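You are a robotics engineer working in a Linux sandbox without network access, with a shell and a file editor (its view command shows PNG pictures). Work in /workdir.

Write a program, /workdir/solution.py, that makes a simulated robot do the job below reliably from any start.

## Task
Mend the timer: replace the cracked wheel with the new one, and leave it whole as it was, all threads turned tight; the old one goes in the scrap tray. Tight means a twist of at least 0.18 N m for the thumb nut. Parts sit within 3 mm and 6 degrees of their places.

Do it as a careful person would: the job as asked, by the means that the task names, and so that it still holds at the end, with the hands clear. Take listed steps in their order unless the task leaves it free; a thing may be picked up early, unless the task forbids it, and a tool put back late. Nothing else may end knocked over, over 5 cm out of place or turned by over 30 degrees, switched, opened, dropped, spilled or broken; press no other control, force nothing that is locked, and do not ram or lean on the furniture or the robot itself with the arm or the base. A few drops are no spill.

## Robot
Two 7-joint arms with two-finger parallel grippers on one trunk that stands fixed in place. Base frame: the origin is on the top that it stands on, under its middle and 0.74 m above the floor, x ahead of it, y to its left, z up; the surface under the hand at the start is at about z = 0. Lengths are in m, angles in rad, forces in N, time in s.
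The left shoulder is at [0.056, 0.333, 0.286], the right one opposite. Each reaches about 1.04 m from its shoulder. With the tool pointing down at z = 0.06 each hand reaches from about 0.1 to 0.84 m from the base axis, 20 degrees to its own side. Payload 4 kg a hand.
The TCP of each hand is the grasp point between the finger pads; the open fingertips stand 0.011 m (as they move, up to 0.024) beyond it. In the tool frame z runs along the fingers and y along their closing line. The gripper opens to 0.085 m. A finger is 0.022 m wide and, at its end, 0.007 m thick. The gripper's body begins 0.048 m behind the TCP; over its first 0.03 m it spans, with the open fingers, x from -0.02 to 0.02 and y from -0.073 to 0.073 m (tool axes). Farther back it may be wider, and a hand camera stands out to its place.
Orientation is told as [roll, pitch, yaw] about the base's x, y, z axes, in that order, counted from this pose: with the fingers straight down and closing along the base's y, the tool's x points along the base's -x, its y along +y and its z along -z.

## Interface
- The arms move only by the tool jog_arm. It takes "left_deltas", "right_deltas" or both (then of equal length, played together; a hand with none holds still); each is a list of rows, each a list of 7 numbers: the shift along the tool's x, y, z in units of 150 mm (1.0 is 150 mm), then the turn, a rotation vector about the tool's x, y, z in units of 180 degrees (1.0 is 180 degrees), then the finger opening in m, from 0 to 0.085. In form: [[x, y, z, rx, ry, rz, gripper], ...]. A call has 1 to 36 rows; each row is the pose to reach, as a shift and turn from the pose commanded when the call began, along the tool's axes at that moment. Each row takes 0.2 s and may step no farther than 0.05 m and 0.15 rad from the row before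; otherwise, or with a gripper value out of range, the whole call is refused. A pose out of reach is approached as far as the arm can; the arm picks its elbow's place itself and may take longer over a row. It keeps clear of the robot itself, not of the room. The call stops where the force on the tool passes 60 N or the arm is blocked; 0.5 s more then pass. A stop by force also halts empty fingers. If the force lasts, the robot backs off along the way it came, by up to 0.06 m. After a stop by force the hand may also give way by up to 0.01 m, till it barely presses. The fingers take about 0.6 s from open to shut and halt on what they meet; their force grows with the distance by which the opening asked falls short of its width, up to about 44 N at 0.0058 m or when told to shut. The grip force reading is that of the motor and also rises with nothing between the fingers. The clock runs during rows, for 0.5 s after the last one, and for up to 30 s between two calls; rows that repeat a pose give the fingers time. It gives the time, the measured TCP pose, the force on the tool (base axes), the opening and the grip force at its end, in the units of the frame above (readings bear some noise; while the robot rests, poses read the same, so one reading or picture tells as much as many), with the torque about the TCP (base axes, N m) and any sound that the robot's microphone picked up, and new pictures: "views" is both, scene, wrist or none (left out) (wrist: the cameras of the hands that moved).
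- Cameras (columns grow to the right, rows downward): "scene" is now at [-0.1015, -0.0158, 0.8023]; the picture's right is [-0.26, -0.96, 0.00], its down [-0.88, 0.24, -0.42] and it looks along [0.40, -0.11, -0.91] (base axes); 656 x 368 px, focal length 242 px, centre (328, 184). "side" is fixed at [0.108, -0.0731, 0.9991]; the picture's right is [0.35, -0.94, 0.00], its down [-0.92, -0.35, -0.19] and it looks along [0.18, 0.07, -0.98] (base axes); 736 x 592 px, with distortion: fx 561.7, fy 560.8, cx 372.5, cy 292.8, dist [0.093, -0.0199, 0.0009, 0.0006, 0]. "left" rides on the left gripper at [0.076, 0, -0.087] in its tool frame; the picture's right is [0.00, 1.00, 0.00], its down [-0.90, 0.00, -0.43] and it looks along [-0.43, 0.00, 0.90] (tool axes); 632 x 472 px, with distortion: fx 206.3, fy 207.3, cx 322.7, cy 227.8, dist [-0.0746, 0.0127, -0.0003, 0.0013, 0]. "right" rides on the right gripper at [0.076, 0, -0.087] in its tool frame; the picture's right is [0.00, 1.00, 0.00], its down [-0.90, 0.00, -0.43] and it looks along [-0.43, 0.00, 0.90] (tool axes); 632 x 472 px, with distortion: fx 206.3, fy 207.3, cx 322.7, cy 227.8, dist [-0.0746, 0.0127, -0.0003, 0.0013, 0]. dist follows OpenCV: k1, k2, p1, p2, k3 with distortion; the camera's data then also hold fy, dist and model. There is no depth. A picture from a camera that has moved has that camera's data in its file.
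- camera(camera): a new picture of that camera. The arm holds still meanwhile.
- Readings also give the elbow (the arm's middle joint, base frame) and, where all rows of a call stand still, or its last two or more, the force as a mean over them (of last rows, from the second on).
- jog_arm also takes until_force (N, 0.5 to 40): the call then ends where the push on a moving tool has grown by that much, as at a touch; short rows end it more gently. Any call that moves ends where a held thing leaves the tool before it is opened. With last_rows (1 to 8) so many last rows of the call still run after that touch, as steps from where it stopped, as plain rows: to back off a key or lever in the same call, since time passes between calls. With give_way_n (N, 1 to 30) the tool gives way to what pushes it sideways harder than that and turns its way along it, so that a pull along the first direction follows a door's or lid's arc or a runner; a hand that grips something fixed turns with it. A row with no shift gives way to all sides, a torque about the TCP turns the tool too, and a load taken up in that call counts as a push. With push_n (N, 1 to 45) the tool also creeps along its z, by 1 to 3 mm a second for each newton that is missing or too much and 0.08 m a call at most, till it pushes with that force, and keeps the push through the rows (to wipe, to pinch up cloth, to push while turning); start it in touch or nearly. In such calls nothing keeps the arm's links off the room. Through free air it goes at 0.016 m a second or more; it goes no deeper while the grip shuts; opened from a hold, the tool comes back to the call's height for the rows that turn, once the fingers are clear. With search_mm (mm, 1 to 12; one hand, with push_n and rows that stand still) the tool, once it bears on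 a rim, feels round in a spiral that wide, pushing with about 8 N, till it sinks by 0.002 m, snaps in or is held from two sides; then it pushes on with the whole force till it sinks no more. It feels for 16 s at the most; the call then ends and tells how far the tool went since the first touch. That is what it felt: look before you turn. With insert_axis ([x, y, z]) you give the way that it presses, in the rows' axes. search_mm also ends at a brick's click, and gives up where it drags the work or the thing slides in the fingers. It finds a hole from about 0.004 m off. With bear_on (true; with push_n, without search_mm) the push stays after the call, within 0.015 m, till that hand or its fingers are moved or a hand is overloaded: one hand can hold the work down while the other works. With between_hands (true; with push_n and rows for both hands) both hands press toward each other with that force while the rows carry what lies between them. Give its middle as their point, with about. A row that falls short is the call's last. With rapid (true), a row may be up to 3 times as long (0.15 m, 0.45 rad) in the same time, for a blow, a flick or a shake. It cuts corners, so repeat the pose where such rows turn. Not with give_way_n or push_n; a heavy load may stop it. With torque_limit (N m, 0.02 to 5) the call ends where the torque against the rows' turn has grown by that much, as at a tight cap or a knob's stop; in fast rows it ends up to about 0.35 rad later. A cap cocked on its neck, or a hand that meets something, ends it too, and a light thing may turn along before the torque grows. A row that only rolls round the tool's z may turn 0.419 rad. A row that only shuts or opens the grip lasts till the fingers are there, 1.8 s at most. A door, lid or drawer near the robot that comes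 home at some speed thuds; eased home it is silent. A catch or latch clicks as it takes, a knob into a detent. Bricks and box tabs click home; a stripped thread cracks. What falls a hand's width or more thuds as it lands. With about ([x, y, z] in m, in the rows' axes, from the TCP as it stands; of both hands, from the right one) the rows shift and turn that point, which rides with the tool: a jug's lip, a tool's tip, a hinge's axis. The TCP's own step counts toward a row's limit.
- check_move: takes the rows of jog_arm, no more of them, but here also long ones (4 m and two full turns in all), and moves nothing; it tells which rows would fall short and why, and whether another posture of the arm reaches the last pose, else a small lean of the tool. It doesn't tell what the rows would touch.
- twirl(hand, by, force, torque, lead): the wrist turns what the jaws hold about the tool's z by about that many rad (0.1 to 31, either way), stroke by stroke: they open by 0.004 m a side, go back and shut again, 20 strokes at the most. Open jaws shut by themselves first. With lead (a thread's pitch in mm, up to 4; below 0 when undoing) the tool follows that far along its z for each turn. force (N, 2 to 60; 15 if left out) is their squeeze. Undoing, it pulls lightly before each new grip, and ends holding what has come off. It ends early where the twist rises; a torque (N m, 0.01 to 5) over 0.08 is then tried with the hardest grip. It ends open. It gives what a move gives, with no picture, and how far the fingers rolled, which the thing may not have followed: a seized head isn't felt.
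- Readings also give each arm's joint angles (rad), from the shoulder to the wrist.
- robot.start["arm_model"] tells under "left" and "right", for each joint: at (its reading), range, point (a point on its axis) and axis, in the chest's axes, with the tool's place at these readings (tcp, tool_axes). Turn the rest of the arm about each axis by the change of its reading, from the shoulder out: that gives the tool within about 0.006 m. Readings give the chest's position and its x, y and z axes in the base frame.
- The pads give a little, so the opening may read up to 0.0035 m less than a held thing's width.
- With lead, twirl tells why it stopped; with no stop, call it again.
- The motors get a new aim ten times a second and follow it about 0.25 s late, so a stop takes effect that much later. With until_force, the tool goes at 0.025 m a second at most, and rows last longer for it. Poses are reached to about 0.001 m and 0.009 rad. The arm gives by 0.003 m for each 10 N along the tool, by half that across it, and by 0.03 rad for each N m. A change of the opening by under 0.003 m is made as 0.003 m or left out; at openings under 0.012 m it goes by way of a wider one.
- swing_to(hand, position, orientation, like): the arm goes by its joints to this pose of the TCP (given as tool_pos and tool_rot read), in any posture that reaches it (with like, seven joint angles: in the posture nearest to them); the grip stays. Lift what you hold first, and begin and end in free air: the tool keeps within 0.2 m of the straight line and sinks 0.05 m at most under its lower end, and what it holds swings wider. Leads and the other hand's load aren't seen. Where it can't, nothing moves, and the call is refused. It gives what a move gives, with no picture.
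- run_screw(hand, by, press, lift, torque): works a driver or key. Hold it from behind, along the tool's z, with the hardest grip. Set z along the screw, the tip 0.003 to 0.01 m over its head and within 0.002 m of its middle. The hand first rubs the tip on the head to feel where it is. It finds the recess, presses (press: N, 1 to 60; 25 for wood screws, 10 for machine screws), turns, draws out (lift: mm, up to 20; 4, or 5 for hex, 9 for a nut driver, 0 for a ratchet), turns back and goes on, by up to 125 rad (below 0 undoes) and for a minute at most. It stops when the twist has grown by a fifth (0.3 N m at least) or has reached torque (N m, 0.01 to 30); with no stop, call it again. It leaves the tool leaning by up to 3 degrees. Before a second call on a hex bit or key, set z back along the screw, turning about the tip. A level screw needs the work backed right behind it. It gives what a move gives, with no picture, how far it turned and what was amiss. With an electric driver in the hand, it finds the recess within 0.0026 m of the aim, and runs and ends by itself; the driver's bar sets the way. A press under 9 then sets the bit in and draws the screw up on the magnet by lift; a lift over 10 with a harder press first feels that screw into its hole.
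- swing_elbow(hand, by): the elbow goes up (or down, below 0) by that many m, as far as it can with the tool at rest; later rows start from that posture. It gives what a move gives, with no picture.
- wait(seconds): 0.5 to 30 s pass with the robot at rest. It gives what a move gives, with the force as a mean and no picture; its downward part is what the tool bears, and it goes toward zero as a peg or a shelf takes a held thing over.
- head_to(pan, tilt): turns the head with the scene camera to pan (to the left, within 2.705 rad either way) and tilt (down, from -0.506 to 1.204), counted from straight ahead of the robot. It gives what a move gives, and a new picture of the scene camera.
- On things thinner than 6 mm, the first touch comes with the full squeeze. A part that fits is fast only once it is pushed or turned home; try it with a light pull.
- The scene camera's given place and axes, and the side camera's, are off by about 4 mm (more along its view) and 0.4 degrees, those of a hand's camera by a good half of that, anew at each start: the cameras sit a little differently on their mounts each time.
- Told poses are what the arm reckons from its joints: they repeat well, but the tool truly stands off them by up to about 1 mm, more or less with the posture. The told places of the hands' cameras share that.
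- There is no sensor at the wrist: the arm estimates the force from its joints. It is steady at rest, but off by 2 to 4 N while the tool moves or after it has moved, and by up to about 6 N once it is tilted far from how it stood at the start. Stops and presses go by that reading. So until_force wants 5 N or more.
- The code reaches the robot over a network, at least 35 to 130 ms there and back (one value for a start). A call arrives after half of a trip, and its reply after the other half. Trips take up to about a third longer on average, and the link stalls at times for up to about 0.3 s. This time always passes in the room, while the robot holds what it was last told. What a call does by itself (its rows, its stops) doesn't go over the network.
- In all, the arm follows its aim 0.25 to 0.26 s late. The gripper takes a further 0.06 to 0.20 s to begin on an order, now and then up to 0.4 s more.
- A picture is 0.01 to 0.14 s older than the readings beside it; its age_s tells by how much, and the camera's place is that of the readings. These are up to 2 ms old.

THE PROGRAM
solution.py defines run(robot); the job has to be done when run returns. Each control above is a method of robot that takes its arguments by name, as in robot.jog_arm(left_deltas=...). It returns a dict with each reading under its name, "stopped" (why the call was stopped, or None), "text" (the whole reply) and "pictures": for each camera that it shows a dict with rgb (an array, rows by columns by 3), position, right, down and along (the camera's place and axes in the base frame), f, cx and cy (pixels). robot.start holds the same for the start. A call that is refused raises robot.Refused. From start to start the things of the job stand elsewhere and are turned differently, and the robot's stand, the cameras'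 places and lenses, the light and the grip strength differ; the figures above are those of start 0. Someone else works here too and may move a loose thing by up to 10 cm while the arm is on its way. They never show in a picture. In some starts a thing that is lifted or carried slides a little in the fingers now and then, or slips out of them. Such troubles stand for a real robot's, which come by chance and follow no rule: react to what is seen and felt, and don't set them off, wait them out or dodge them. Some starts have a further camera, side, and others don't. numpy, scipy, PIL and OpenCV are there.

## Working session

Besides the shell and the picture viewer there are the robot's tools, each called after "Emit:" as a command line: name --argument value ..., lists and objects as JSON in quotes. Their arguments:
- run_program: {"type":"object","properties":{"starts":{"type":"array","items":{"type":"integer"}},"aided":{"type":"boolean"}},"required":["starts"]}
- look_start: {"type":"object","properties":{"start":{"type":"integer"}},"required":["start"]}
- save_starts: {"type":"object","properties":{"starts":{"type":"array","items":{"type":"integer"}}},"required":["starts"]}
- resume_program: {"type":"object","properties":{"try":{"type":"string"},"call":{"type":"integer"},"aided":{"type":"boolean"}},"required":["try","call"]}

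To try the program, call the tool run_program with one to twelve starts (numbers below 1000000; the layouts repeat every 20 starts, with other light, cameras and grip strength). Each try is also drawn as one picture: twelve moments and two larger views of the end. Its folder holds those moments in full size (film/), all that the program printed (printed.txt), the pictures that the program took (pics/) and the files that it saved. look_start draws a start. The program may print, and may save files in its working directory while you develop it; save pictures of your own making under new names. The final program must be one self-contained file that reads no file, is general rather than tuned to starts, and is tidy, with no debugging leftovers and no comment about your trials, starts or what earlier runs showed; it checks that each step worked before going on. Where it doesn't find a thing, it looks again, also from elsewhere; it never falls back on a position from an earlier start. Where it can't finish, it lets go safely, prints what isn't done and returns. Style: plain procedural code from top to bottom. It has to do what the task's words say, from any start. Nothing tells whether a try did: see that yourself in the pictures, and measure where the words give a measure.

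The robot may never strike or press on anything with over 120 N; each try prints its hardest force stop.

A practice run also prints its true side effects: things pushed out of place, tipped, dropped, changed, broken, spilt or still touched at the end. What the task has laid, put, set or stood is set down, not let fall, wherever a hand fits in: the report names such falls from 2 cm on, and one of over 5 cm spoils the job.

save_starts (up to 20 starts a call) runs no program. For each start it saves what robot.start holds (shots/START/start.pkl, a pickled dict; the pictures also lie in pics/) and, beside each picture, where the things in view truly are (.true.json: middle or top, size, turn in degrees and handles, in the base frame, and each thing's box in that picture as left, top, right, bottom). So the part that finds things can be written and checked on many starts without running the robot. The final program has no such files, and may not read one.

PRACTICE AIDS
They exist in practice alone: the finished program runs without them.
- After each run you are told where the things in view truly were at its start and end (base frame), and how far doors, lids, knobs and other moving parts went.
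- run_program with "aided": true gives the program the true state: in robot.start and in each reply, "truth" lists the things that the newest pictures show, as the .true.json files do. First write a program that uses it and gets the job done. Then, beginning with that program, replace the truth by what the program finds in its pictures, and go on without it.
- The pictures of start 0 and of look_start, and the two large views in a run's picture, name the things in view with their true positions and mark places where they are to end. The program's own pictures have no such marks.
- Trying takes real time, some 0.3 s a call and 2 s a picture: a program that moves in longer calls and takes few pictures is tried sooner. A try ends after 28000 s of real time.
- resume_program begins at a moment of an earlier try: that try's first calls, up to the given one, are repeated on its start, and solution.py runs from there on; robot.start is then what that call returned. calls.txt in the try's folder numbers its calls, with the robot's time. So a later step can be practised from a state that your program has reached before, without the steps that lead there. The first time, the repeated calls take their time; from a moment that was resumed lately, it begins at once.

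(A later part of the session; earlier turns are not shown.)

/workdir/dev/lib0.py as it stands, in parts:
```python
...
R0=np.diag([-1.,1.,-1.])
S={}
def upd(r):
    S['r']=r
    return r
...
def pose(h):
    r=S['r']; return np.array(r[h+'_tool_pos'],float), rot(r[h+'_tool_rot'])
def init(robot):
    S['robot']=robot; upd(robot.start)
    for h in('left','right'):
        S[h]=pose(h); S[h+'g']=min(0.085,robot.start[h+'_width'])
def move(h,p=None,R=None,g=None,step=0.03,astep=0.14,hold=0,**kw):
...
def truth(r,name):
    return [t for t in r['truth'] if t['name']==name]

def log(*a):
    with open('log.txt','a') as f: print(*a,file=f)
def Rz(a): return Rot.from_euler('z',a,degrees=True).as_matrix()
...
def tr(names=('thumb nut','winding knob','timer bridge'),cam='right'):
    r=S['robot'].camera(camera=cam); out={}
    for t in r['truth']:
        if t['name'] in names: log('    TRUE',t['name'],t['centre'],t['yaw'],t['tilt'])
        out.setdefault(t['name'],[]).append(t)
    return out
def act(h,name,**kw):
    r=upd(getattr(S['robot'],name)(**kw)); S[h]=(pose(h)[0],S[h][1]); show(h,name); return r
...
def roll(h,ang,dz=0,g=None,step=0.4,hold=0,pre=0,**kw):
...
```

```bash
cd /workdir; grep -c heard runs/009_start0/log.txt; grep " 577.7" runs/009_start0/calls.txt; cat > dev/e9.py <<'E'
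def mz(n=12):
    v=[upd(S['robot'].jog_arm(right_deltas=[[0,0,0,0,0,0,S['rightg']]]))['right_moment'][2] for i in range(n)]
    log('   Mz',np.round(np.mean(v),3),np.round(np.std(v),3),'yaw',S['r']['right_tool_rot'][2])
def run(robot):
    init(robot); h='right'; S['rightg']=0.0; S[h]=(pose(h)[0],Rz(-200)@R0)
    c=np.array([0.24,0.0993,0]); Rm=Rz(-90)@R0
    p=c+[0,-0.08,0]; z=0.0805
    move(h,p+[0,0,z],g=0.036); roll(h,np.radians(160))
    r=act(h,'twirl',hand=h,by=3.0,force=20,torque=0.3,lead=1.0); log(r['text']); S[h]=pose(h); S['rightg']=0.036; tr(('thumb nut',))
    move(h,p+[0,0,z],Rz(-40)@R0,g=0.036); move(h,g=0.0); mz()
    for i in range(8):
        r=roll(h,0.008,hold=1); mz(8); tr(('thumb nut',))
    roll(h,0.3); mz(); tr(('thumb nut',))
    move(h,g=0.036); move(h,p+[0,0,0.12]); 
    q=np.array([0.24,0.27,0])
    move(h,q+[0,0,0.12],R0,g=0.05); move(h,q+[0,0,0.0272],step=0.02); move(h,g=0.0); move(h,q+[0,0,0.12]); move(h,c+[0,0,0.12],Rz(55)@R0); tr(('winding knob',))
    for off in ((0,0),(0.001,0),(0,0.001),(0.002,0),(0,-0.002),(0,0)):
        log('== knob',off)
        o=np.array([*off,0])
        move(h,c+o+[0,0,0.1],step=0.01)
        move(h,c+o+[0,0,0.08],step=0.002,until_force=5); tr(('winding knob','token timer chassis'))
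        if off==(0,0) and S.get('k'): break
        S['k']=1
        move(h,c+o+[0,0,0.1],step=0.004)
    for i in range(8):
        r=move(h,S[h][0]+[0,0,-0.002],step=0.002); tr(('winding knob',))
        if 'heard' in r['text']: break
    move(h,c+[0,0,0.082]); move(h,c+[0,0,0.084]); move(h,c+[0,0,0.082]); move(h,g=0.05); move(h,c+[0,0,0.13]); tr(('winding knob',))
E
cat dev/lib0.py dev/e9.py > solution.py
```

```text
0
392 577.7 s jog_arm
393 577.7 s camera
```

Emit:
resume_program --try "009_start0" --call 392 --aided true

```text
start 0: the program ran to its end; ended at 721 s after 165 calls; force stops 0; side effects: none; picture: runs/010_start0/film.png
truly, at the start (base frame, m): timer bridge middle [0.24, 0.1, 0.05], turned -90.0 degrees; ratchet gear middle [0.24, 0.145, 0.037], turned -90.0 degrees; new wheel middle [0.372, -0.067, 0.007], turned 174.0 degrees; timer gear middle [0.24, 0.053, 0.037], turned -90.0 degrees; thumb nut middle [0.24, 0.18, 0.061], turned -90.0 degrees; thumb nut middle [0.24, 0.02, 0.061], turned -90.0 degrees; winding knob middle [0.24, 0.1, 0.066], turned -90.0 degrees; cracked wheel middle [0.24, 0.1, 0.037], turned -90.0 degrees; meter scrap top [0.27, -0.23, 0.004], turned -90.0 degrees; leaflet middle [0.586, 0.009, 0.133], turned -87.0 degrees; scrap tray middle [0.27, -0.23, 0.015], turned -90.0 degrees; token timer chassis middle [0.24, 0.1, 0.034], turned -90.0 degrees
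truly, at the end (base frame, m): timer bridge middle [0.24, 0.098, 0.05], turned -90.0 degrees; new wheel middle [0.24, 0.099, 0.037], turned 90.0 degrees; thumb nut middle [0.17, -0.06, 0.007], turned 110.0 degrees; thumb nut middle [0.24, 0.019, 0.061], turned 90.0 degrees; winding knob middle [0.24, 0.099, 0.066], turned -90.0 degrees; cracked wheel middle [0.27, -0.23, 0.011], turned -90.0 degrees; meter scrap top [0.27, -0.23, 0.004], turned -90.0 degrees; token timer chassis middle [0.24, 0.099, 0.034], turned -90.0 degrees; scrap tray middle [0.27, -0.23, 0.015], turned -90.0 degrees; leaflet middle [0.586, 0.009, 0.133], turned -87.0 degrees; repairs book middle [0.6, 0.62, 0.007], turned -10.0 degrees
```

```bash
cd /workdir; cat runs/010_start0/log.txt | dev/lg | grep -v "0.17, -0.06\|^left\|^chest\|^head\|^right_\|0\.\(1\|09[89]\|100\)[0-9]*\] F"
```

```text
move 579.5 pos [0.2399, 0.0201, 0.0806] F [-0.5, 1.4, -1.2] M [-0.3, -0.22, 0.09] w 0.0356 gf 0.0 
roll 582.0 pos [0.2401, 0.0202, 0.0802] F [0.0, 1.1, 0.0] M [-0.24, 0.03, 0.04] w 0.0356 gf 0.1 
twirl 593.9 pos [0.2396, 0.0195, 0.0797] F [1.5, 0.8, -0.2] M [-0.09, 0.03, 0.07] w 0.0376 gf 0.0 stop the twist at the wrist rose to the torque asked for ['fingers rolled: 0.192', 'strokes: 2']
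t: 593.9
fingers rolled: 0.192
strokes: 2
stopped: the twist at the wrist rose to the torque asked for
    TRUE thumb nut [0.24, 0.019, 0.061] 88.0 0
move 594.9 pos [0.2402, 0.0197, 0.0803] F [-2.1, 1.3, 0.2] M [-0.08, -0.51, 0.17] w 0.0376 gf 0.2 
move 596.0 pos [0.2397, 0.0192, 0.0812] F [-2.9, -0.2, 0.4] M [-0.2, -0.51, -0.04] w 0.026 gf 43.9 
   Mz 0.037 0.111 yaw -0.698
roll 606.0 pos [0.2398, 0.0191, 0.0812] F [-2.6, 0.0, 0.2] M [-0.08, -0.51, -0.17] w 0.026 gf 44.0 
   Mz 0.059 0.059 yaw -0.689
    TRUE thumb nut [0.24, 0.019, 0.061] 89.0 0
roll 613.3 pos [0.2399, 0.0191, 0.081] F [-1.9, -0.2, 2.1] M [-0.11, -0.47, 0.12] w 0.026 gf 43.3 
   Mz 0.142 0.115 yaw -0.682
    TRUE thumb nut [0.24, 0.019, 0.061] 89.0 0
roll 620.3 pos [0.2399, 0.019, 0.0809] F [-2.0, -0.4, 1.3] M [-0.05, -0.48, 0.11] w 0.026 gf 44.5 
   Mz 0.16 0.059 yaw -0.674
    TRUE thumb nut [0.24, 0.019, 0.061] 89.0 0
roll 627.4 pos [0.24, 0.019, 0.0807] F [-1.7, 1.0, 0.4] M [-0.14, -0.49, -0.14] w 0.026 gf 44.4 
   Mz 0.042 0.081 yaw -0.667
    TRUE thumb nut [0.24, 0.019, 0.061] 90.0 0
roll 634.4 pos [0.2401, 0.0188, 0.0806] F [-1.9, -0.6, 2.1] M [-0.04, -0.48, 0.09] w 0.026 gf 43.6 
   Mz 0.027 0.139 yaw -0.658
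    TRUE thumb nut [0.24, 0.019, 0.061] 90.0 0
roll 641.4 pos [0.2401, 0.0188, 0.0805] F [-1.8, 0.5, 0.4] M [0.01, -0.54, -0.03] w 0.026 gf 43.7 
   Mz 0.058 0.068 yaw -0.651
    TRUE thumb nut [0.24, 0.019, 0.061] 90.0 0
roll 648.5 pos [0.2402, 0.0188, 0.0804] F [-1.1, 0.2, 1.6] M [-0.42, -0.33, -0.05] w 0.026 gf 44.0 
   Mz -0.025 0.086 yaw -0.642
    TRUE thumb nut [0.24, 0.019, 0.061] 90.0 0
roll 655.5 pos [0.2402, 0.0187, 0.0802] F [-1.6, 0.3, 0.2] M [0.03, -0.54, -0.01] w 0.026 gf 44.1 
   Mz 0.111 0.072 yaw -0.635
    TRUE thumb nut [0.24, 0.019, 0.061] 91.0 0
roll 662.3 pos [0.2398, 0.0188, 0.0807] F [0.0, 0.6, -0.9] M [-0.11, 0.12, -0.07] w 0.0248 gf 43.6 
   Mz 0.131 0.127 yaw -0.333
    TRUE thumb nut [0.24, 0.019, 0.061] 90.0 0
move 672.6 pos [0.2398, 0.0189, 0.0806] F [0.2, 1.6, -1.8] M [-0.01, 0.04, 0.01] w 0.036 gf 0.0 
move 677.6 pos [0.2397, 0.2702, 0.0273] F [0.1, 1.4, -0.8] M [-0.11, -0.11, 0.13] w 0.05 gf 0.1 
move 679.3 pos [0.2405, 0.27, 0.0274] F [0.0, 1.6, -0.7] M [-0.26, -0.14, 0.21] w 0.0344 gf 43.8 
    TRUE winding knob [0.24, 0.099, 0.104] -90.0 0
== knob (0, 0)
move 686.8 pos [0.2399, 0.0992, 0.0837] F [0.0, -0.7, -0.6] M [0.1, -0.04, 0.18] w 0.0344 gf 43.6 stop 11 (right hand): touch []
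    TRUE winding knob [0.24, 0.099, 0.067] -90.0 0
    TRUE token timer chassis [0.24, 0.099, 0.034] -90.0 0
== knob (0.001, 0)
move 691.1 pos [0.2407, 0.0992, 0.0913] F [0.2, 1.5, -1.0] M [-0.1, 0.0, 0.34] w 0.0344 gf 43.5 stop 7 (right hand): touch  []
    TRUE winding knob [0.241, 0.099, 0.075] -90.0 0
    TRUE token timer chassis [0.24, 0.099, 0.034] -90.0 0
== knob (0, 0.001)
move 694.9 pos [0.2401, 0.1, 0.0919] F [1.8, 2.1, 1.0] M [-0.32, 0.25, 0.16] w 0.0344 gf 43.6 stop 6 (right hand): touch  []
    TRUE winding knob [0.24, 0.1, 0.076] -90.0 0
    TRUE token timer chassis [0.24, 0.099, 0.034] -90.0 0
== knob (0.002, 0)
move 698.7 pos [0.2418, 0.0996, 0.0923] F [-1.1, 0.4, 0.7] M [-0.28, -0.29, 0.27] w 0.0344 gf 43.2 stop 7 (right hand): touch  []
    TRUE winding knob [0.242, 0.1, 0.076] -90.0 0
    TRUE token timer chassis [0.24, 0.099, 0.034] -90.0 0
== knob (0, -0.002)
move 703.2 pos [0.2401, 0.0985, 0.0836] F [0.7, 3.2, 1.0] M [-0.2, -0.06, 0.01] w 0.0344 gf 43.4 stop 11 (right hand): touch []
    TRUE winding knob [0.24, 0.099, 0.067] -90.0 0
    TRUE token timer chassis [0.24, 0.099, 0.034] -90.0 0
== knob (0, 0)
move 708.4 pos [0.2403, 0.0985, 0.0837] F [0.7, 1.1, 0.3] M [0.0, -0.05, 0.27] w 0.0344 gf 43.1 stop 11 (right hand): touch []
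    TRUE winding knob [0.24, 0.099, 0.067] -90.0 0
    TRUE token timer chassis [0.24, 0.099, 0.034] -90.0 0
move 709.4 pos [0.2404, 0.0988, 0.0837] F [0.7, 0.3, 4.1] M [-0.01, -0.03, 0.27] w 0.0344 gf 44.0 
    TRUE winding knob [0.241, 0.099, 0.067] -90.0 0
move 710.4 pos [0.2404, 0.0989, 0.0836] F [1.0, 0.6, 7.7] M [-0.01, -0.02, 0.27] w 0.0344 gf 43.3 
    TRUE winding knob [0.241, 0.099, 0.067] -90.0 0
move 711.4 pos [0.2404, 0.0989, 0.0837] F [0.8, -0.1, 11.7] M [-0.05, -0.02, 0.27] w 0.0344 gf 43.7 
    TRUE winding knob [0.24, 0.099, 0.067] -90.0 0
move 712.4 pos [0.2402, 0.0991, 0.0836] F [0.3, -1.6, 15.9] M [-0.07, -0.03, 0.27] w 0.0344 gf 43.8 
    TRUE winding knob [0.24, 0.099, 0.067] -90.0 0
move 713.4 pos [0.2402, 0.0991, 0.0836] F [0.1, -2.7, 20.2] M [-0.11, -0.03, 0.27] w 0.0344 gf 44.1 
    TRUE winding knob [0.24, 0.099, 0.067] -90.0 0
move 714.4 pos [0.2401, 0.0992, 0.0835] F [0.2, -3.9, 24.3] M [-0.13, 0.0, 0.27] w 0.0344 gf 43.6 
    TRUE winding knob [0.24, 0.099, 0.067] -90.0 0
move 715.4 pos [0.2401, 0.0992, 0.0835] F [0.0, -5.4, 28.6] M [-0.14, -0.01, 0.27] w 0.0344 gf 43.8 
    TRUE winding knob [0.24, 0.099, 0.067] -90.0 0
move 716.4 pos [0.2401, 0.099, 0.0831] F [0.1, -7.6, 33.4] M [0.05, -0.02, 0.24] w 0.0344 gf 43.4 stop  ['heard: snap']
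    TRUE winding knob [0.24, 0.099, 0.066] -90.0 0
move 717.2 pos [0.2402, 0.0987, 0.0826] F [0.6, -0.6, 3.1] M [0.1, -0.24, 0.27] w 0.0344 gf 43.8 
move 718.0 pos [0.2402, 0.0988, 0.0826] F [0.9, 0.8, -2.1] M [0.13, -0.25, 0.27] w 0.0344 gf 43.5 
move 718.7 pos [0.2402, 0.0988, 0.0826] F [0.7, 0.0, -0.2] M [0.14, -0.24, 0.29] w 0.0344 gf 43.6 
move 719.7 pos [0.2403, 0.0988, 0.0826] F [0.7, 0.5, 0.2] M [0.05, -0.23, 0.25] w 0.05 gf 0.0 
    TRUE winding knob [0.24, 0.099, 0.066] -90.0 0
```

```bash
cd /workdir; cat > dev/e10.py <<'E'
def shot(tag,cam='right'):
    r=S['robot'].camera(camera=cam); p=dict(r['pictures'][cam]); p['tool']=pose('right'); p['truth']=r['truth']; p['tag']=tag; S['db'].append(p)
def chk(tag,wps):
    p0,Rc=S['right']; out=[]
    for p,R in wps:
        out.append([float(x) for x in list(Rc.T@(np.array(p)-p0)/0.15)+list(Rot.from_matrix(Rc.T@R).as_rotvec()/np.pi)+[0.036]])
    try:
        r=S['robot'].check_move(right_deltas=out); log(tag,{k:v for k,v in r.items() if k not in('truth','pictures','text')},'|',r['text'])
    except S['robot'].Refused as e: log(tag,'refused',e)
def run(robot):
    init(robot); S['db']=[]
    h='right'
    c=np.array(truth(robot.start,'winding knob')[0]['centre'])*[1,1,0]
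    w=np.array(truth(robot.start,'new wheel')[0]['centre'])*[1,1,0]
    move('left',S['left'][0]*[1,1,0]+[-0.04,0,0.35]); move('left',[0.35,0.62,0.33])
    move(h,S[h][0]*[1,1,0]+[-0.04,0,0.35]); move(h,[0.42,-0.42,0.35])
    r=upd(robot.head_to(pan=0,tilt=1.15)); log(r['text']); shot('scene','scene')
    move(h,c+[0.06,-0.1,0.33]); shot('high')
    move(h,c+[0.04,0,0.2],hold=1); shot('mid')
    for tag,d,yw in (('A',[0.03,0,0.12],0),('D',[0,0,0.12],55),('E',[0,0.08,0.1],0),('F',[0,-0.08,0.1],-45),('B',[0,-0.03,0.13],-90),('C',[-0.03,0,0.12],-179)):
        move(h,c+d,Rz(yw)@R0,hold=1); shot(tag)
    move(h,c+[0,-0.08,0.12],Rz(-80)@R0)
    chk('stroke+',[(c+[0,-0.08,0.081],Rz(-80+a)@R0) for a in range(0,171,10)])
    chk('stroke-',[(c+[0,-0.08,0.081],Rz(-80-a)@R0) for a in range(0,171,10)])
    move(h,(w+c)/2+[0,0,0.15]); move(h,w+[0,0,0.15]); shot('W0')
    chk('wheel+',[(w+[0,0,0.024],Rz(-80+a)@R0) for a in range(0,171,10)])
    chk('wheel-',[(w+[0,0,0.024],Rz(-80-a)@R0) for a in range(0,171,10)])
    move(h,w+[0,0,0.075],hold=1,g=0.07); shot('W1')
    move(h,w+[0,0,0.15])
    move(h,[0.3,-0.2,0.16],Rz(0)@R0,hold=1); shot('T')
    pickle.dump(S['db'],open('db.pkl','wb'))
E
cat dev/lib0.py dev/e10.py > solution.py
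```

```text
(no output)
```

Emit:
run_program --starts '[1,2,3,5,6,7,11,12,13,15,16,18]' --aided true

```text
start 1: the program ran to its end; ended at 41 s after 35 calls; force stops 0; side effects: none; picture: runs/011_start1/film.png
truly, at the start (base frame, m): timer bridge middle [0.29, 0.1, 0.05], turned -90.0 degrees; new wheel middle [0.274, -0.071, 0.007], turned 118.0 degrees; timer gear middle [0.29, 0.053, 0.037], turned -90.0 degrees; thumb nut middle [0.29, 0.18, 0.061], turned -90.0 degrees; thumb nut middle [0.29, 0.02, 0.061], turned -90.0 degrees; winding knob middle [0.29, 0.1, 0.066], turned -90.0 degrees; cracked wheel middle [0.29, 0.1, 0.037], turned -90.0 degrees; meter scrap top [0.32, -0.23, 0.004], turned -90.0 degrees; leaflet middle [0.521, 0.179, 0.133], turned -84.0 degrees; scrap tray middle [0.32, -0.23, 0.015], turned -90.0 degrees; token timer chassis middle [0.29, 0.1, 0.034], turned -90.0 degrees; porch mug middle [0.65, -0.45, 0.048], turned 50.0 degrees
truly, at the end (base frame, m): timer bridge middle [0.29, 0.1, 0.05], turned -90.0 degrees; new wheel middle [0.274, -0.071, 0.007], turned 118.0 degrees; timer gear middle [0.29, 0.053, 0.037], turned -90.0 degrees; thumb nut middle [0.29, 0.18, 0.061], turned -90.0 degrees; thumb nut middle [0.29, 0.02, 0.061], turned -90.0 degrees; winding knob middle [0.29, 0.1, 0.066], turned -90.0 degrees; cracked wheel middle [0.29, 0.1, 0.037], turned -90.0 degrees; meter scrap top [0.32, -0.23, 0.004], turned -90.0 degrees; scrap tray middle [0.32, -0.23, 0.015], turned -90.0 degrees; token timer chassis middle [0.29, 0.1, 0.034], turned -90.0 degrees; leaflet middle [0.521, 0.179, 0.133], turned -84.0 degrees; repairs book middle [0.65, 0.62, 0.007], turned -10.0 degrees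; porch mug middle [0.65, -0.45, 0.048], turned 50.0 degrees

start 2: the program ran to its end; ended at 41 s after 35 calls; force stops 0; side effects: none; picture: runs/011_start2/film.png
truly, at the start (base frame, m): timer bridge middle [0.29, 0.1, 0.05], turned -90.0 degrees; ratchet gear middle [0.29, 0.145, 0.037], turned -90.0 degrees; new wheel middle [0.275, -0.1, 0.007], turned -89.0 degrees; timer gear middle [0.29, 0.053, 0.037], turned -90.0 degrees; thumb nut middle [0.29, 0.18, 0.061], turned -90.0 degrees; thumb nut middle [0.29, 0.02, 0.061], turned -90.0 degrees; winding knob middle [0.29, 0.1, 0.066], turned -90.0 degrees; cracked wheel middle [0.29, 0.1, 0.037], turned -90.0 degrees; meter scrap top [0.32, -0.23, 0.004], turned -90.0 degrees; leaflet middle [0.552, 0.04, 0.133], turned -102.0 degrees; scrap tray middle [0.32, -0.23, 0.015], turned -90.0 degrees; token timer chassis middle [0.29, 0.1, 0.034], turned -90.0 degrees; porch mug middle [0.65, -0.45, 0.048], turned 50.0 degrees
truly, at the end (base frame, m): timer bridge middle [0.29, 0.1, 0.05], turned -90.0 degrees; ratchet gear middle [0.29, 0.145, 0.037], turned -90.0 degrees; new wheel middle [0.275, -0.1, 0.007], turned -89.0 degrees; timer gear middle [0.29, 0.053, 0.037], turned -90.0 degrees; thumb nut middle [0.29, 0.18, 0.061], turned -90.0 degrees; thumb nut middle [0.29, 0.02, 0.061], turned -90.0 degrees; winding knob middle [0.29, 0.1, 0.066], turned -90.0 degrees; cracked wheel middle [0.29, 0.1, 0.037], turned -90.0 degrees; meter scrap top [0.32, -0.23, 0.004], turned -90.0 degrees; scrap tray middle [0.32, -0.23, 0.015], turned -90.0 degrees; token timer chassis middle [0.29, 0.1, 0.034], turned -90.0 degrees; leaflet middle [0.552, 0.04, 0.133], turned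 -102.0 degrees; repairs book middle [0.65, 0.62, 0.007], turned -10.0 degrees; porch mug middle [0.65, -0.45, 0.048], turned 50.0 degrees

start 3: the program ran to its end; ended at 42 s after 35 calls; force stops 0; side effects: none; picture: runs/011_start3/film.png
truly, at the start (base frame, m): timer bridge middle [0.29, 0.1, 0.05], turned -90.0 degrees; ratchet gear middle [0.29, 0.145, 0.037], turned -90.0 degrees; new wheel middle [0.202, -0.06, 0.007], turned 115.0 degrees; timer gear middle [0.29, 0.053, 0.037], turned -90.0 degrees; thumb nut middle [0.29, 0.18, 0.061], turned -90.0 degrees; thumb nut middle [0.29, 0.02, 0.061], turned -90.0 degrees; winding knob middle [0.29, 0.1, 0.066], turned -90.0 degrees; cracked wheel middle [0.29, 0.1, 0.037], turned -90.0 degrees; meter scrap top [0.32, -0.23, 0.004], turned -90.0 degrees; leaflet middle [0.558, 0.199, 0.133], turned -80.0 degrees; scrap tray middle [0.32, -0.23, 0.015], turned -90.0 degrees; token timer chassis middle [0.29, 0.1, 0.034], turned -90.0 degrees
truly, at the end (base frame, m): timer bridge middle [0.29, 0.1, 0.05], turned -90.0 degrees; ratchet gear middle [0.29, 0.145, 0.037], turned -90.0 degrees; new wheel middle [0.202, -0.06, 0.007], turned 115.0 degrees; timer gear middle [0.29, 0.053, 0.037], turned -90.0 degrees; thumb nut middle [0.29, 0.18, 0.061], turned -90.0 degrees; thumb nut middle [0.29, 0.02, 0.061], turned -90.0 degrees; winding knob middle [0.29, 0.1, 0.066], turned -90.0 degrees; cracked wheel middle [0.29, 0.1, 0.037], turned -90.0 degrees; meter scrap top [0.32, -0.23, 0.004], turned -90.0 degrees; scrap tray middle [0.32, -0.23, 0.015], turned -90.0 degrees; token timer chassis middle [0.29, 0.1, 0.034], turned -90.0 degrees; repairs book middle [0.65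, 0.62, 0.007], turned -10.0 degrees; porch mug middle [0.65, -0.45, 0.048], turned 50.0 degrees

start 5: the program ran to its end; ended at 39 s after 35 calls; force stops 0; side effects: none; picture: runs/011_start5/film.png
truly, at the start (base frame, m): timer bridge middle [0.24, 0.05, 0.05], turned -90.0 degrees; ratchet gear middle [0.24, 0.095, 0.037], turned -90.0 degrees; new wheel middle [0.111, -0.076, 0.007], turned 106.0 degrees; timer gear middle [0.24, 0.003, 0.037], turned -90.0 degrees; thumb nut middle [0.24, 0.13, 0.061], turned -90.0 degrees; thumb nut middle [0.24, -0.03, 0.061], turned -90.0 degrees; winding knob middle [0.24, 0.05, 0.066], turned -90.0 degrees; cracked wheel middle [0.24, 0.05, 0.037], turned -90.0 degrees; meter scrap top [0.324, -0.177, 0.004], turned -155.0 degrees; leaflet middle [0.558, 0.026, 0.133], turned -83.0 degrees; scrap tray middle [0.324, -0.177, 0.015], turned -155.0 degrees; porch mug middle [0.6, -0.5, 0.048], turned 50.0 degrees; token timer chassis middle [0.24, 0.05, 0.034], turned -90.0 degrees; repairs book middle [0.6, 0.57, 0.007], turned -10.0 degrees
truly, at the end (base frame, m): timer bridge middle [0.24, 0.05, 0.05], turned -90.0 degrees; ratchet gear middle [0.24, 0.095, 0.037], turned -90.0 degrees; new wheel middle [0.111, -0.076, 0.007], turned 106.0 degrees; timer gear middle [0.24, 0.003, 0.037], turned -90.0 degrees; thumb nut middle [0.24, 0.13, 0.061], turned -90.0 degrees; thumb nut middle [0.24, -0.03, 0.061], turned -90.0 degrees; winding knob middle [0.24, 0.05, 0.066], turned -90.0 degrees; cracked wheel middle [0.24, 0.05, 0.037], turned -90.0 degrees; meter scrap top [0.324, -0.177, 0.004], turned -155.0 degrees; scrap tray middle [0.324, -0.177, 0.015], turned -155.0 degrees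; token timer chassis middle [0.24, 0.05, 0.034], turned -90.0 degrees; leaflet middle [0.558, 0.026, 0.133], turned -83.0 degrees; repairs book middle [0.6, 0.57, 0.007], turned -10.0 degrees; porch mug middle [0.6, -0.5, 0.048], turned 50.0 degrees

start 6: the program ran to its end; ended at 42 s after 35 calls; force stops 0; side effects: none; picture: runs/011_start6/film.png
truly, at the start (base frame, m): timer bridge middle [0.24, 0.1, 0.05], turned -90.0 degrees; ratchet gear middle [0.24, 0.145, 0.037], turned -90.0 degrees; new wheel middle [0.121, 0.054, 0.007], turned 138.0 degrees; timer gear middle [0.24, 0.053, 0.037], turned -90.0 degrees; thumb nut middle [0.24, 0.18, 0.061], turned -90.0 degrees; thumb nut middle [0.24, 0.02, 0.061], turned -90.0 degrees; winding knob middle [0.24, 0.1, 0.066], turned -90.0 degrees; cracked wheel middle [0.24, 0.1, 0.037], turned -90.0 degrees; meter scrap top [0.185, -0.172, 0.004], turned -8.0 degrees; leaflet middle [0.472, 0.018, 0.133], turned -84.0 degrees; token timer chassis middle [0.24, 0.1, 0.034], turned -90.0 degrees; repairs book middle [0.6, 0.62, 0.007], turned -10.0 degrees; scrap tray middle [0.185, -0.172, 0.015], turned -8.0 degrees
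truly, at the end (base frame, m): timer bridge middle [0.24, 0.1, 0.05], turned -90.0 degrees; ratchet gear middle [0.24, 0.145, 0.037], turned -90.0 degrees; new wheel middle [0.121, 0.054, 0.007], turned 138.0 degrees; timer gear middle [0.24, 0.053, 0.037], turned -90.0 degrees; thumb nut middle [0.24, 0.18, 0.061], turned -90.0 degrees; thumb nut middle [0.24, 0.02, 0.061], turned -90.0 degrees; winding knob middle [0.24, 0.1, 0.066], turned -90.0 degrees; cracked wheel middle [0.24, 0.1, 0.037], turned -90.0 degrees; meter scrap top [0.185, -0.172, 0.004], turned -8.0 degrees; scrap tray middle [0.185, -0.172, 0.015], turned -8.0 degrees; leaflet middle [0.472, 0.018, 0.133], turned -84.0 degrees; token timer chassis middle [0.24, 0.1, 0.034], turned -90.0 degrees; porch mug middle [0.6, -0.45, 0.048], turned 50.0 degrees; repairs book middle [0.6, 0.62, 0.007], turned -10.0 degrees

start 7: the program ran to its end; ended at 46 s after 35 calls; force stops 0; side effects: none; picture: runs/011_start7/film.png
truly, at the start (base frame, m): timer bridge middle [0.29, 0.1, 0.05], turned -90.0 degrees; ratchet gear middle [0.29, 0.145, 0.037], turned -90.0 degrees; new wheel middle [0.409, 0.114, 0.007], turned -4.0 degrees; timer gear middle [0.29, 0.053, 0.037], turned -90.0 degrees; thumb nut middle [0.29, 0.18, 0.061], turned -90.0 degrees; thumb nut middle [0.29, 0.02, 0.061], turned -90.0 degrees; winding knob middle [0.29, 0.1, 0.066], turned -90.0 degrees; cracked wheel middle [0.29, 0.1, 0.037], turned -90.0 degrees; meter scrap top [0.214, -0.12, 0.004], turned 162.0 degrees; token timer chassis middle [0.29, 0.1, 0.034], turned -90.0 degrees; leaflet middle [0.623, 0.073, 0.133], turned -87.0 degrees; scrap tray middle [0.214, -0.12, 0.015], turned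 162.0 degrees; repairs book middle [0.65, 0.62, 0.007], turned -10.0 degrees
truly, at the end (base frame, m): timer bridge middle [0.29, 0.1, 0.05], turned -90.0 degrees; ratchet gear middle [0.29, 0.145, 0.037], turned -90.0 degrees; new wheel middle [0.409, 0.114, 0.007], turned -4.0 degrees; timer gear middle [0.29, 0.053, 0.037], turned -90.0 degrees; thumb nut middle [0.29, 0.18, 0.061], turned -90.0 degrees; thumb nut middle [0.29, 0.02, 0.061], turned -90.0 degrees; winding knob middle [0.29, 0.1, 0.066], turned -90.0 degrees; cracked wheel middle [0.29, 0.1, 0.037], turned -90.0 degrees; meter scrap top [0.214, -0.12, 0.004], turned 162.0 degrees; scrap tray middle [0.214, -0.12, 0.015], turned 162.0 degrees; token timer chassis middle [0.29, 0.1, 0.034], turned -90.0 degrees; leaflet middle [0.623, 0.073, 0.133], turned -87.0 degrees; repairs book middle [0.65, 0.62, 0.007], turned -10.0 degrees; porch mug middle [0.65, -0.45, 0.048], turned 50.0 degrees

start 11: the program ran to its end; ended at 42 s after 35 calls; force stops 0; side effects: none; picture: runs/011_start11/film.png
truly, at the start (base frame, m): timer bridge middle [0.29, 0.15, 0.05], turned -90.0 degrees; ratchet gear middle [0.29, 0.195, 0.037], turned -90.0 degrees; new wheel middle [0.28, -0.012, 0.007], turned -61.0 degrees; timer gear middle [0.29, 0.103, 0.037], turned -90.0 degrees; thumb nut middle [0.29, 0.23, 0.061], turned -90.0 degrees; thumb nut middle [0.29, 0.07, 0.061], turned -90.0 degrees; winding knob middle [0.29, 0.15, 0.066], turned -90.0 degrees; cracked wheel middle [0.29, 0.15, 0.037], turned -90.0 degrees; meter scrap top [0.32, -0.18, 0.004], turned -90.0 degrees; scrap tray middle [0.32, -0.18, 0.015], turned -90.0 degrees; leaflet middle [0.551, 0.211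, 0.133], turned -102.0 degrees; token timer chassis middle [0.29, 0.15, 0.034], turned -90.0 degrees; repairs book middle [0.65, 0.67, 0.007], turned -10.0 degrees
truly, at the end (base frame, m): timer bridge middle [0.29, 0.15, 0.05], turned -90.0 degrees; ratchet gear middle [0.29, 0.195, 0.037], turned -90.0 degrees; new wheel middle [0.28, -0.012, 0.007], turned -61.0 degrees; timer gear middle [0.29, 0.103, 0.037], turned -90.0 degrees; thumb nut middle [0.29, 0.23, 0.061], turned -90.0 degrees; thumb nut middle [0.29, 0.07, 0.061], turned -90.0 degrees; winding knob middle [0.29, 0.15, 0.066], turned -90.0 degrees; cracked wheel middle [0.29, 0.15, 0.037], turned -90.0 degrees; meter scrap top [0.32, -0.18, 0.004], turned -90.0 degrees; scrap tray middle [0.32, -0.18, 0.015], turned -90.0 degrees; token timer chassis middle [0.29, 0.15, 0.034], turned -90.0 degrees; porch mug middle [0.65, -0.4, 0.048], turned 50.0 degrees; repairs book middle [0.65, 0.67, 0.007], turned -10.0 degrees

start 12: the program ran to its end; ended at 42 s after 35 calls; force stops 0; side effects: none; picture: runs/011_start12/film.png
truly, at the start (base frame, m): timer bridge middle [0.24, 0.05, 0.05], turned -90.0 degrees; ratchet gear middle [0.24, 0.095, 0.037], turned -90.0 degrees; new wheel middle [0.376, 0.038, 0.007], turned 94.0 degrees; timer gear middle [0.24, 0.003, 0.037], turned -90.0 degrees; thumb nut middle [0.24, 0.13, 0.061], turned -90.0 degrees; thumb nut middle [0.24, -0.03, 0.061], turned -90.0 degrees; winding knob middle [0.24, 0.05, 0.066], turned -90.0 degrees; cracked wheel middle [0.24, 0.05, 0.037], turned -90.0 degrees; meter scrap top [0.177, -0.137, 0.004], turned 179.0 degrees; leaflet middle [0.525, 0.078, 0.133], turned -89.0 degrees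; token timer chassis middle [0.24, 0.05, 0.034], turned -90.0 degrees; scrap tray middle [0.177, -0.137, 0.015], turned 179.0 degrees
truly, at the end (base frame, m): timer bridge middle [0.24, 0.05, 0.05], turned -90.0 degrees; ratchet gear middle [0.24, 0.095, 0.037], turned -90.0 degrees; new wheel middle [0.376, 0.038, 0.007], turned 94.0 degrees; timer gear middle [0.24, 0.003, 0.037], turned -90.0 degrees; thumb nut middle [0.24, 0.13, 0.061], turned -90.0 degrees; thumb nut middle [0.24, -0.03, 0.061], turned -90.0 degrees; winding knob middle [0.24, 0.05, 0.066], turned -90.0 degrees; cracked wheel middle [0.24, 0.05, 0.037], turned -90.0 degrees; meter scrap top [0.177, -0.137, 0.004], turned 179.0 degrees; scrap tray middle [0.177, -0.137, 0.015], turned 179.0 degrees; token timer chassis middle [0.24, 0.05, 0.034], turned -90.0 degrees; leaflet middle [0.525, 0.078, 0.133], turned -89.0 degrees; repairs book middle [0.6, 0.57, 0.007], turned -10.0 degrees; porch mug middle [0.6, -0.5, 0.048], turned 50.0 degrees

start 13: the program ran to its end; ended at 40 s after 35 calls; force stops 0; side effects: none; picture: runs/011_start13/film.png
truly, at the start (base frame, m): timer bridge middle [0.24, 0.15, 0.05], turned -90.0 degrees; ratchet gear middle [0.24, 0.195, 0.037], turned -90.0 degrees; new wheel middle [0.275, -0.056, 0.007], turned 73.0 degrees; timer gear middle [0.24, 0.103, 0.037], turned -90.0 degrees; thumb nut middle [0.24, 0.23, 0.061], turned -90.0 degrees; thumb nut middle [0.24, 0.07, 0.061], turned -90.0 degrees; winding knob middle [0.24, 0.15, 0.066], turned -90.0 degrees; cracked wheel middle [0.24, 0.15, 0.037], turned -90.0 degrees; meter scrap top [0.27, -0.18, 0.004], turned -90.0 degrees; leaflet middle [0.51, 0.068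, 0.133], turned -99.0 degrees; scrap tray middle [0.27, -0.18, 0.015], turned -90.0 degrees; repairs book middle [0.6, 0.67, 0.007], turned -10.0 degrees; token timer chassis middle [0.24, 0.15, 0.034], turned -90.0 degrees; porch mug middle [0.6, -0.4, 0.048], turned 50.0 degrees
truly, at the end (base frame, m): timer bridge middle [0.24, 0.15, 0.05], turned -90.0 degrees; ratchet gear middle [0.24, 0.195, 0.037], turned -90.0 degrees; new wheel middle [0.275, -0.056, 0.007], turned 73.0 degrees; timer gear middle [0.24, 0.103, 0.037], turned -90.0 degrees; thumb nut middle [0.24, 0.23, 0.061], turned -90.0 degrees; thumb nut middle [0.24, 0.07, 0.061], turned -90.0 degrees; winding knob middle [0.24, 0.15, 0.066], turned -90.0 degrees; cracked wheel middle [0.24, 0.15, 0.037], turned -90.0 degrees; meter scrap top [0.27, -0.18, 0.004], turned -90.0 degrees; scrap tray middle [0.27, -0.18, 0.015], turned -90.0 degrees; leaflet middle [0.51, 0.068, 0.133], turned -99.0 degrees; porch mug middle [0.6, -0.4, 0.048], turned 50.0 degrees; token timer chassis middle [0.24, 0.15, 0.034], turned -90.0 degrees; repairs book middle [0.6, 0.67, 0.007], turned -10.0 degrees

start 15: the program ran to its end; ended at 41 s after 35 calls; force stops 0; side effects: none; picture: runs/011_start15/film.png
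truly, at the start (base frame, m): timer bridge middle [0.19, 0.2, 0.05], turned -90.0 degrees; ratchet gear middle [0.19, 0.245, 0.037], turned -90.0 degrees; new wheel middle [0.251, 0.011, 0.007], turned 48.0 degrees; timer gear middle [0.19, 0.153, 0.037], turned -90.0 degrees; thumb nut middle [0.19, 0.28, 0.061], turned -90.0 degrees; thumb nut middle [0.19, 0.12, 0.061], turned -90.0 degrees; winding knob middle [0.19, 0.2, 0.066], turned -90.0 degrees; cracked wheel middle [0.19, 0.2, 0.037], turned -90.0 degrees; meter scrap top [0.22, -0.13, 0.004], turned -90.0 degrees; leaflet middle [0.463, 0.081, 0.133], turned -92.0 degrees; scrap tray middle [0.22, -0.13, 0.015], turned -90.0 degrees; repairs book middle [0.55, 0.72, 0.007], turned -10.0 degrees; token timer chassis middle [0.19, 0.2, 0.034], turned -90.0 degrees
truly, at the end (base frame, m): timer bridge middle [0.19, 0.2, 0.05], turned -90.0 degrees; ratchet gear middle [0.19, 0.245, 0.037], turned -90.0 degrees; new wheel middle [0.251, 0.011, 0.007], turned 48.0 degrees; timer gear middle [0.19, 0.153, 0.037], turned -90.0 degrees; thumb nut middle [0.19, 0.28, 0.061], turned -90.0 degrees; thumb nut middle [0.19, 0.12, 0.061], turned -90.0 degrees; winding knob middle [0.19, 0.2, 0.066], turned -90.0 degrees; cracked wheel middle [0.19, 0.2, 0.037], turned -90.0 degrees; meter scrap top [0.22, -0.13, 0.004], turned -90.0 degrees; scrap tray middle [0.22, -0.13, 0.015], turned -90.0 degrees; porch mug middle [0.55, -0.35, 0.048], turned 50.0 degrees; leaflet middle [0.463, 0.081, 0.133], turned -92.0 degrees; repairs book middle [0.55, 0.72, 0.007], turned -10.0 degrees; token timer chassis middle [0.19, 0.2, 0.034], turned -90.0 degrees

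start 16: the program ran to its end; ended at 39 s after 35 calls; force stops 0; side effects: none; picture: runs/011_start16/film.png
truly, at the start (base frame, m): timer bridge middle [0.19, 0.1, 0.05], turned -90.0 degrees; ratchet gear middle [0.19, 0.145, 0.037], turned -90.0 degrees; new wheel middle [0.257, -0.088, 0.007], turned 93.0 degrees; timer gear middle [0.19, 0.053, 0.037], turned -90.0 degrees; thumb nut middle [0.19, 0.18, 0.061], turned -90.0 degrees; thumb nut middle [0.19, 0.02, 0.061], turned -90.0 degrees; winding knob middle [0.19, 0.1, 0.066], turned -90.0 degrees; cracked wheel middle [0.19, 0.1, 0.037], turned -90.0 degrees; meter scrap top [0.13, -0.142, 0.004], turned -149.0 degrees; leaflet middle [0.447, 0.07, 0.133], turned -105.0 degrees; porch mug middle [0.55, -0.45, 0.048], turned 50.0 degrees; token timer chassis middle [0.19, 0.1, 0.034], turned -90.0 degrees; repairs book middle [0.55, 0.62, 0.007], turned -10.0 degrees
truly, at the end (base frame, m): timer bridge middle [0.19, 0.1, 0.05], turned -90.0 degrees; ratchet gear middle [0.19, 0.145, 0.037], turned -90.0 degrees; new wheel middle [0.257, -0.088, 0.007], turned 93.0 degrees; timer gear middle [0.19, 0.053, 0.037], turned -90.0 degrees; thumb nut middle [0.19, 0.18, 0.061], turned -90.0 degrees; thumb nut middle [0.19, 0.02, 0.061], turned -90.0 degrees; winding knob middle [0.19, 0.1, 0.066], turned -90.0 degrees; cracked wheel middle [0.19, 0.1, 0.037], turned -90.0 degrees; meter scrap top [0.13, -0.142, 0.004], turned -149.0 degrees; scrap tray middle [0.13, -0.142, 0.015], turned -149.0 degrees; leaflet middle [0.447, 0.07, 0.133], turned -105.0 degrees; token timer chassis middle [0.19, 0.1, 0.034], turned -90.0 degrees; porch mug middle [0.55, -0.45, 0.048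], turned 50.0 degrees; repairs book middle [0.55, 0.62, 0.007], turned -10.0 degrees

start 18: the program ran to its end; ended at 41 s after 35 calls; force stops 0; side effects: none; picture: runs/011_start18/film.png
truly, at the start (base frame, m): timer bridge middle [0.29, 0.1, 0.05], turned -90.0 degrees; ratchet gear middle [0.29, 0.145, 0.037], turned -90.0 degrees; new wheel middle [0.321, -0.061, 0.007], turned -123.0 degrees; timer gear middle [0.29, 0.053, 0.037], turned -90.0 degrees; thumb nut middle [0.29, 0.18, 0.061], turned -90.0 degrees; thumb nut middle [0.29, 0.02, 0.061], turned -90.0 degrees; winding knob middle [0.29, 0.1, 0.066], turned -90.0 degrees; cracked wheel middle [0.29, 0.1, 0.037], turned -90.0 degrees; meter scrap top [0.32, -0.23, 0.004], turned -90.0 degrees; leaflet middle [0.547, 0.02, 0.133], turned -98.0 degrees; token timer chassis middle [0.29, 0.1, 0.034], turned -90.0 degrees; scrap tray middle [0.32, -0.23, 0.015], turned -90.0 degrees
truly, at the end (base frame, m): timer bridge middle [0.29, 0.1, 0.05], turned -90.0 degrees; ratchet gear middle [0.29, 0.145, 0.037], turned -90.0 degrees; new wheel middle [0.321, -0.061, 0.007], turned -123.0 degrees; timer gear middle [0.29, 0.053, 0.037], turned -90.0 degrees; thumb nut middle [0.29, 0.18, 0.061], turned -90.0 degrees; thumb nut middle [0.29, 0.02, 0.061], turned -90.0 degrees; winding knob middle [0.29, 0.1, 0.066], turned -90.0 degrees; cracked wheel middle [0.29, 0.1, 0.037], turned -90.0 degrees; meter scrap top [0.32, -0.23, 0.004], turned -90.0 degrees; scrap tray middle [0.32, -0.23, 0.015], turned -90.0 degrees; token timer chassis middle [0.29, 0.1, 0.034], turned -90.0 degrees; leaflet middle [0.547, 0.02, 0.133], turned -98.0 degrees; repairs book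 middle [0.65, 0.62, 0.007], turned -10.0 degrees; porch mug middle [0.65, -0.45, 0.048], turned 50.0 degrees
```

```bash
cd /workdir; ls runs; cat runs/*_start16/log.txt | cut -c1-900 | grep -v "^move.*stop  \[\]\|^left\|^right\|^chest"
```

```text
002_start0
003_start0
004_start8
005_start0
006_start0
007_start0
008_start0
009_start0
010_start0
011_start1
011_start11
011_start12
011_start13
011_start15
011_start16
011_start18
011_start2
011_start3
011_start5
011_start6
011_start7
t: 9.3
head pan, tilt: [0.002, 1.15]
stroke+ {'stopped': None, 'every row is in reach': ''} | every row is in reach
stroke- {'stopped': None, 'every row is in reach': ''} | every row is in reach
wheel+ {'stopped': None, 'every row is in reach': ''} | every row is in reach
wheel- {'stopped': None, 'every row is in reach': ''} | every row is in reach
```

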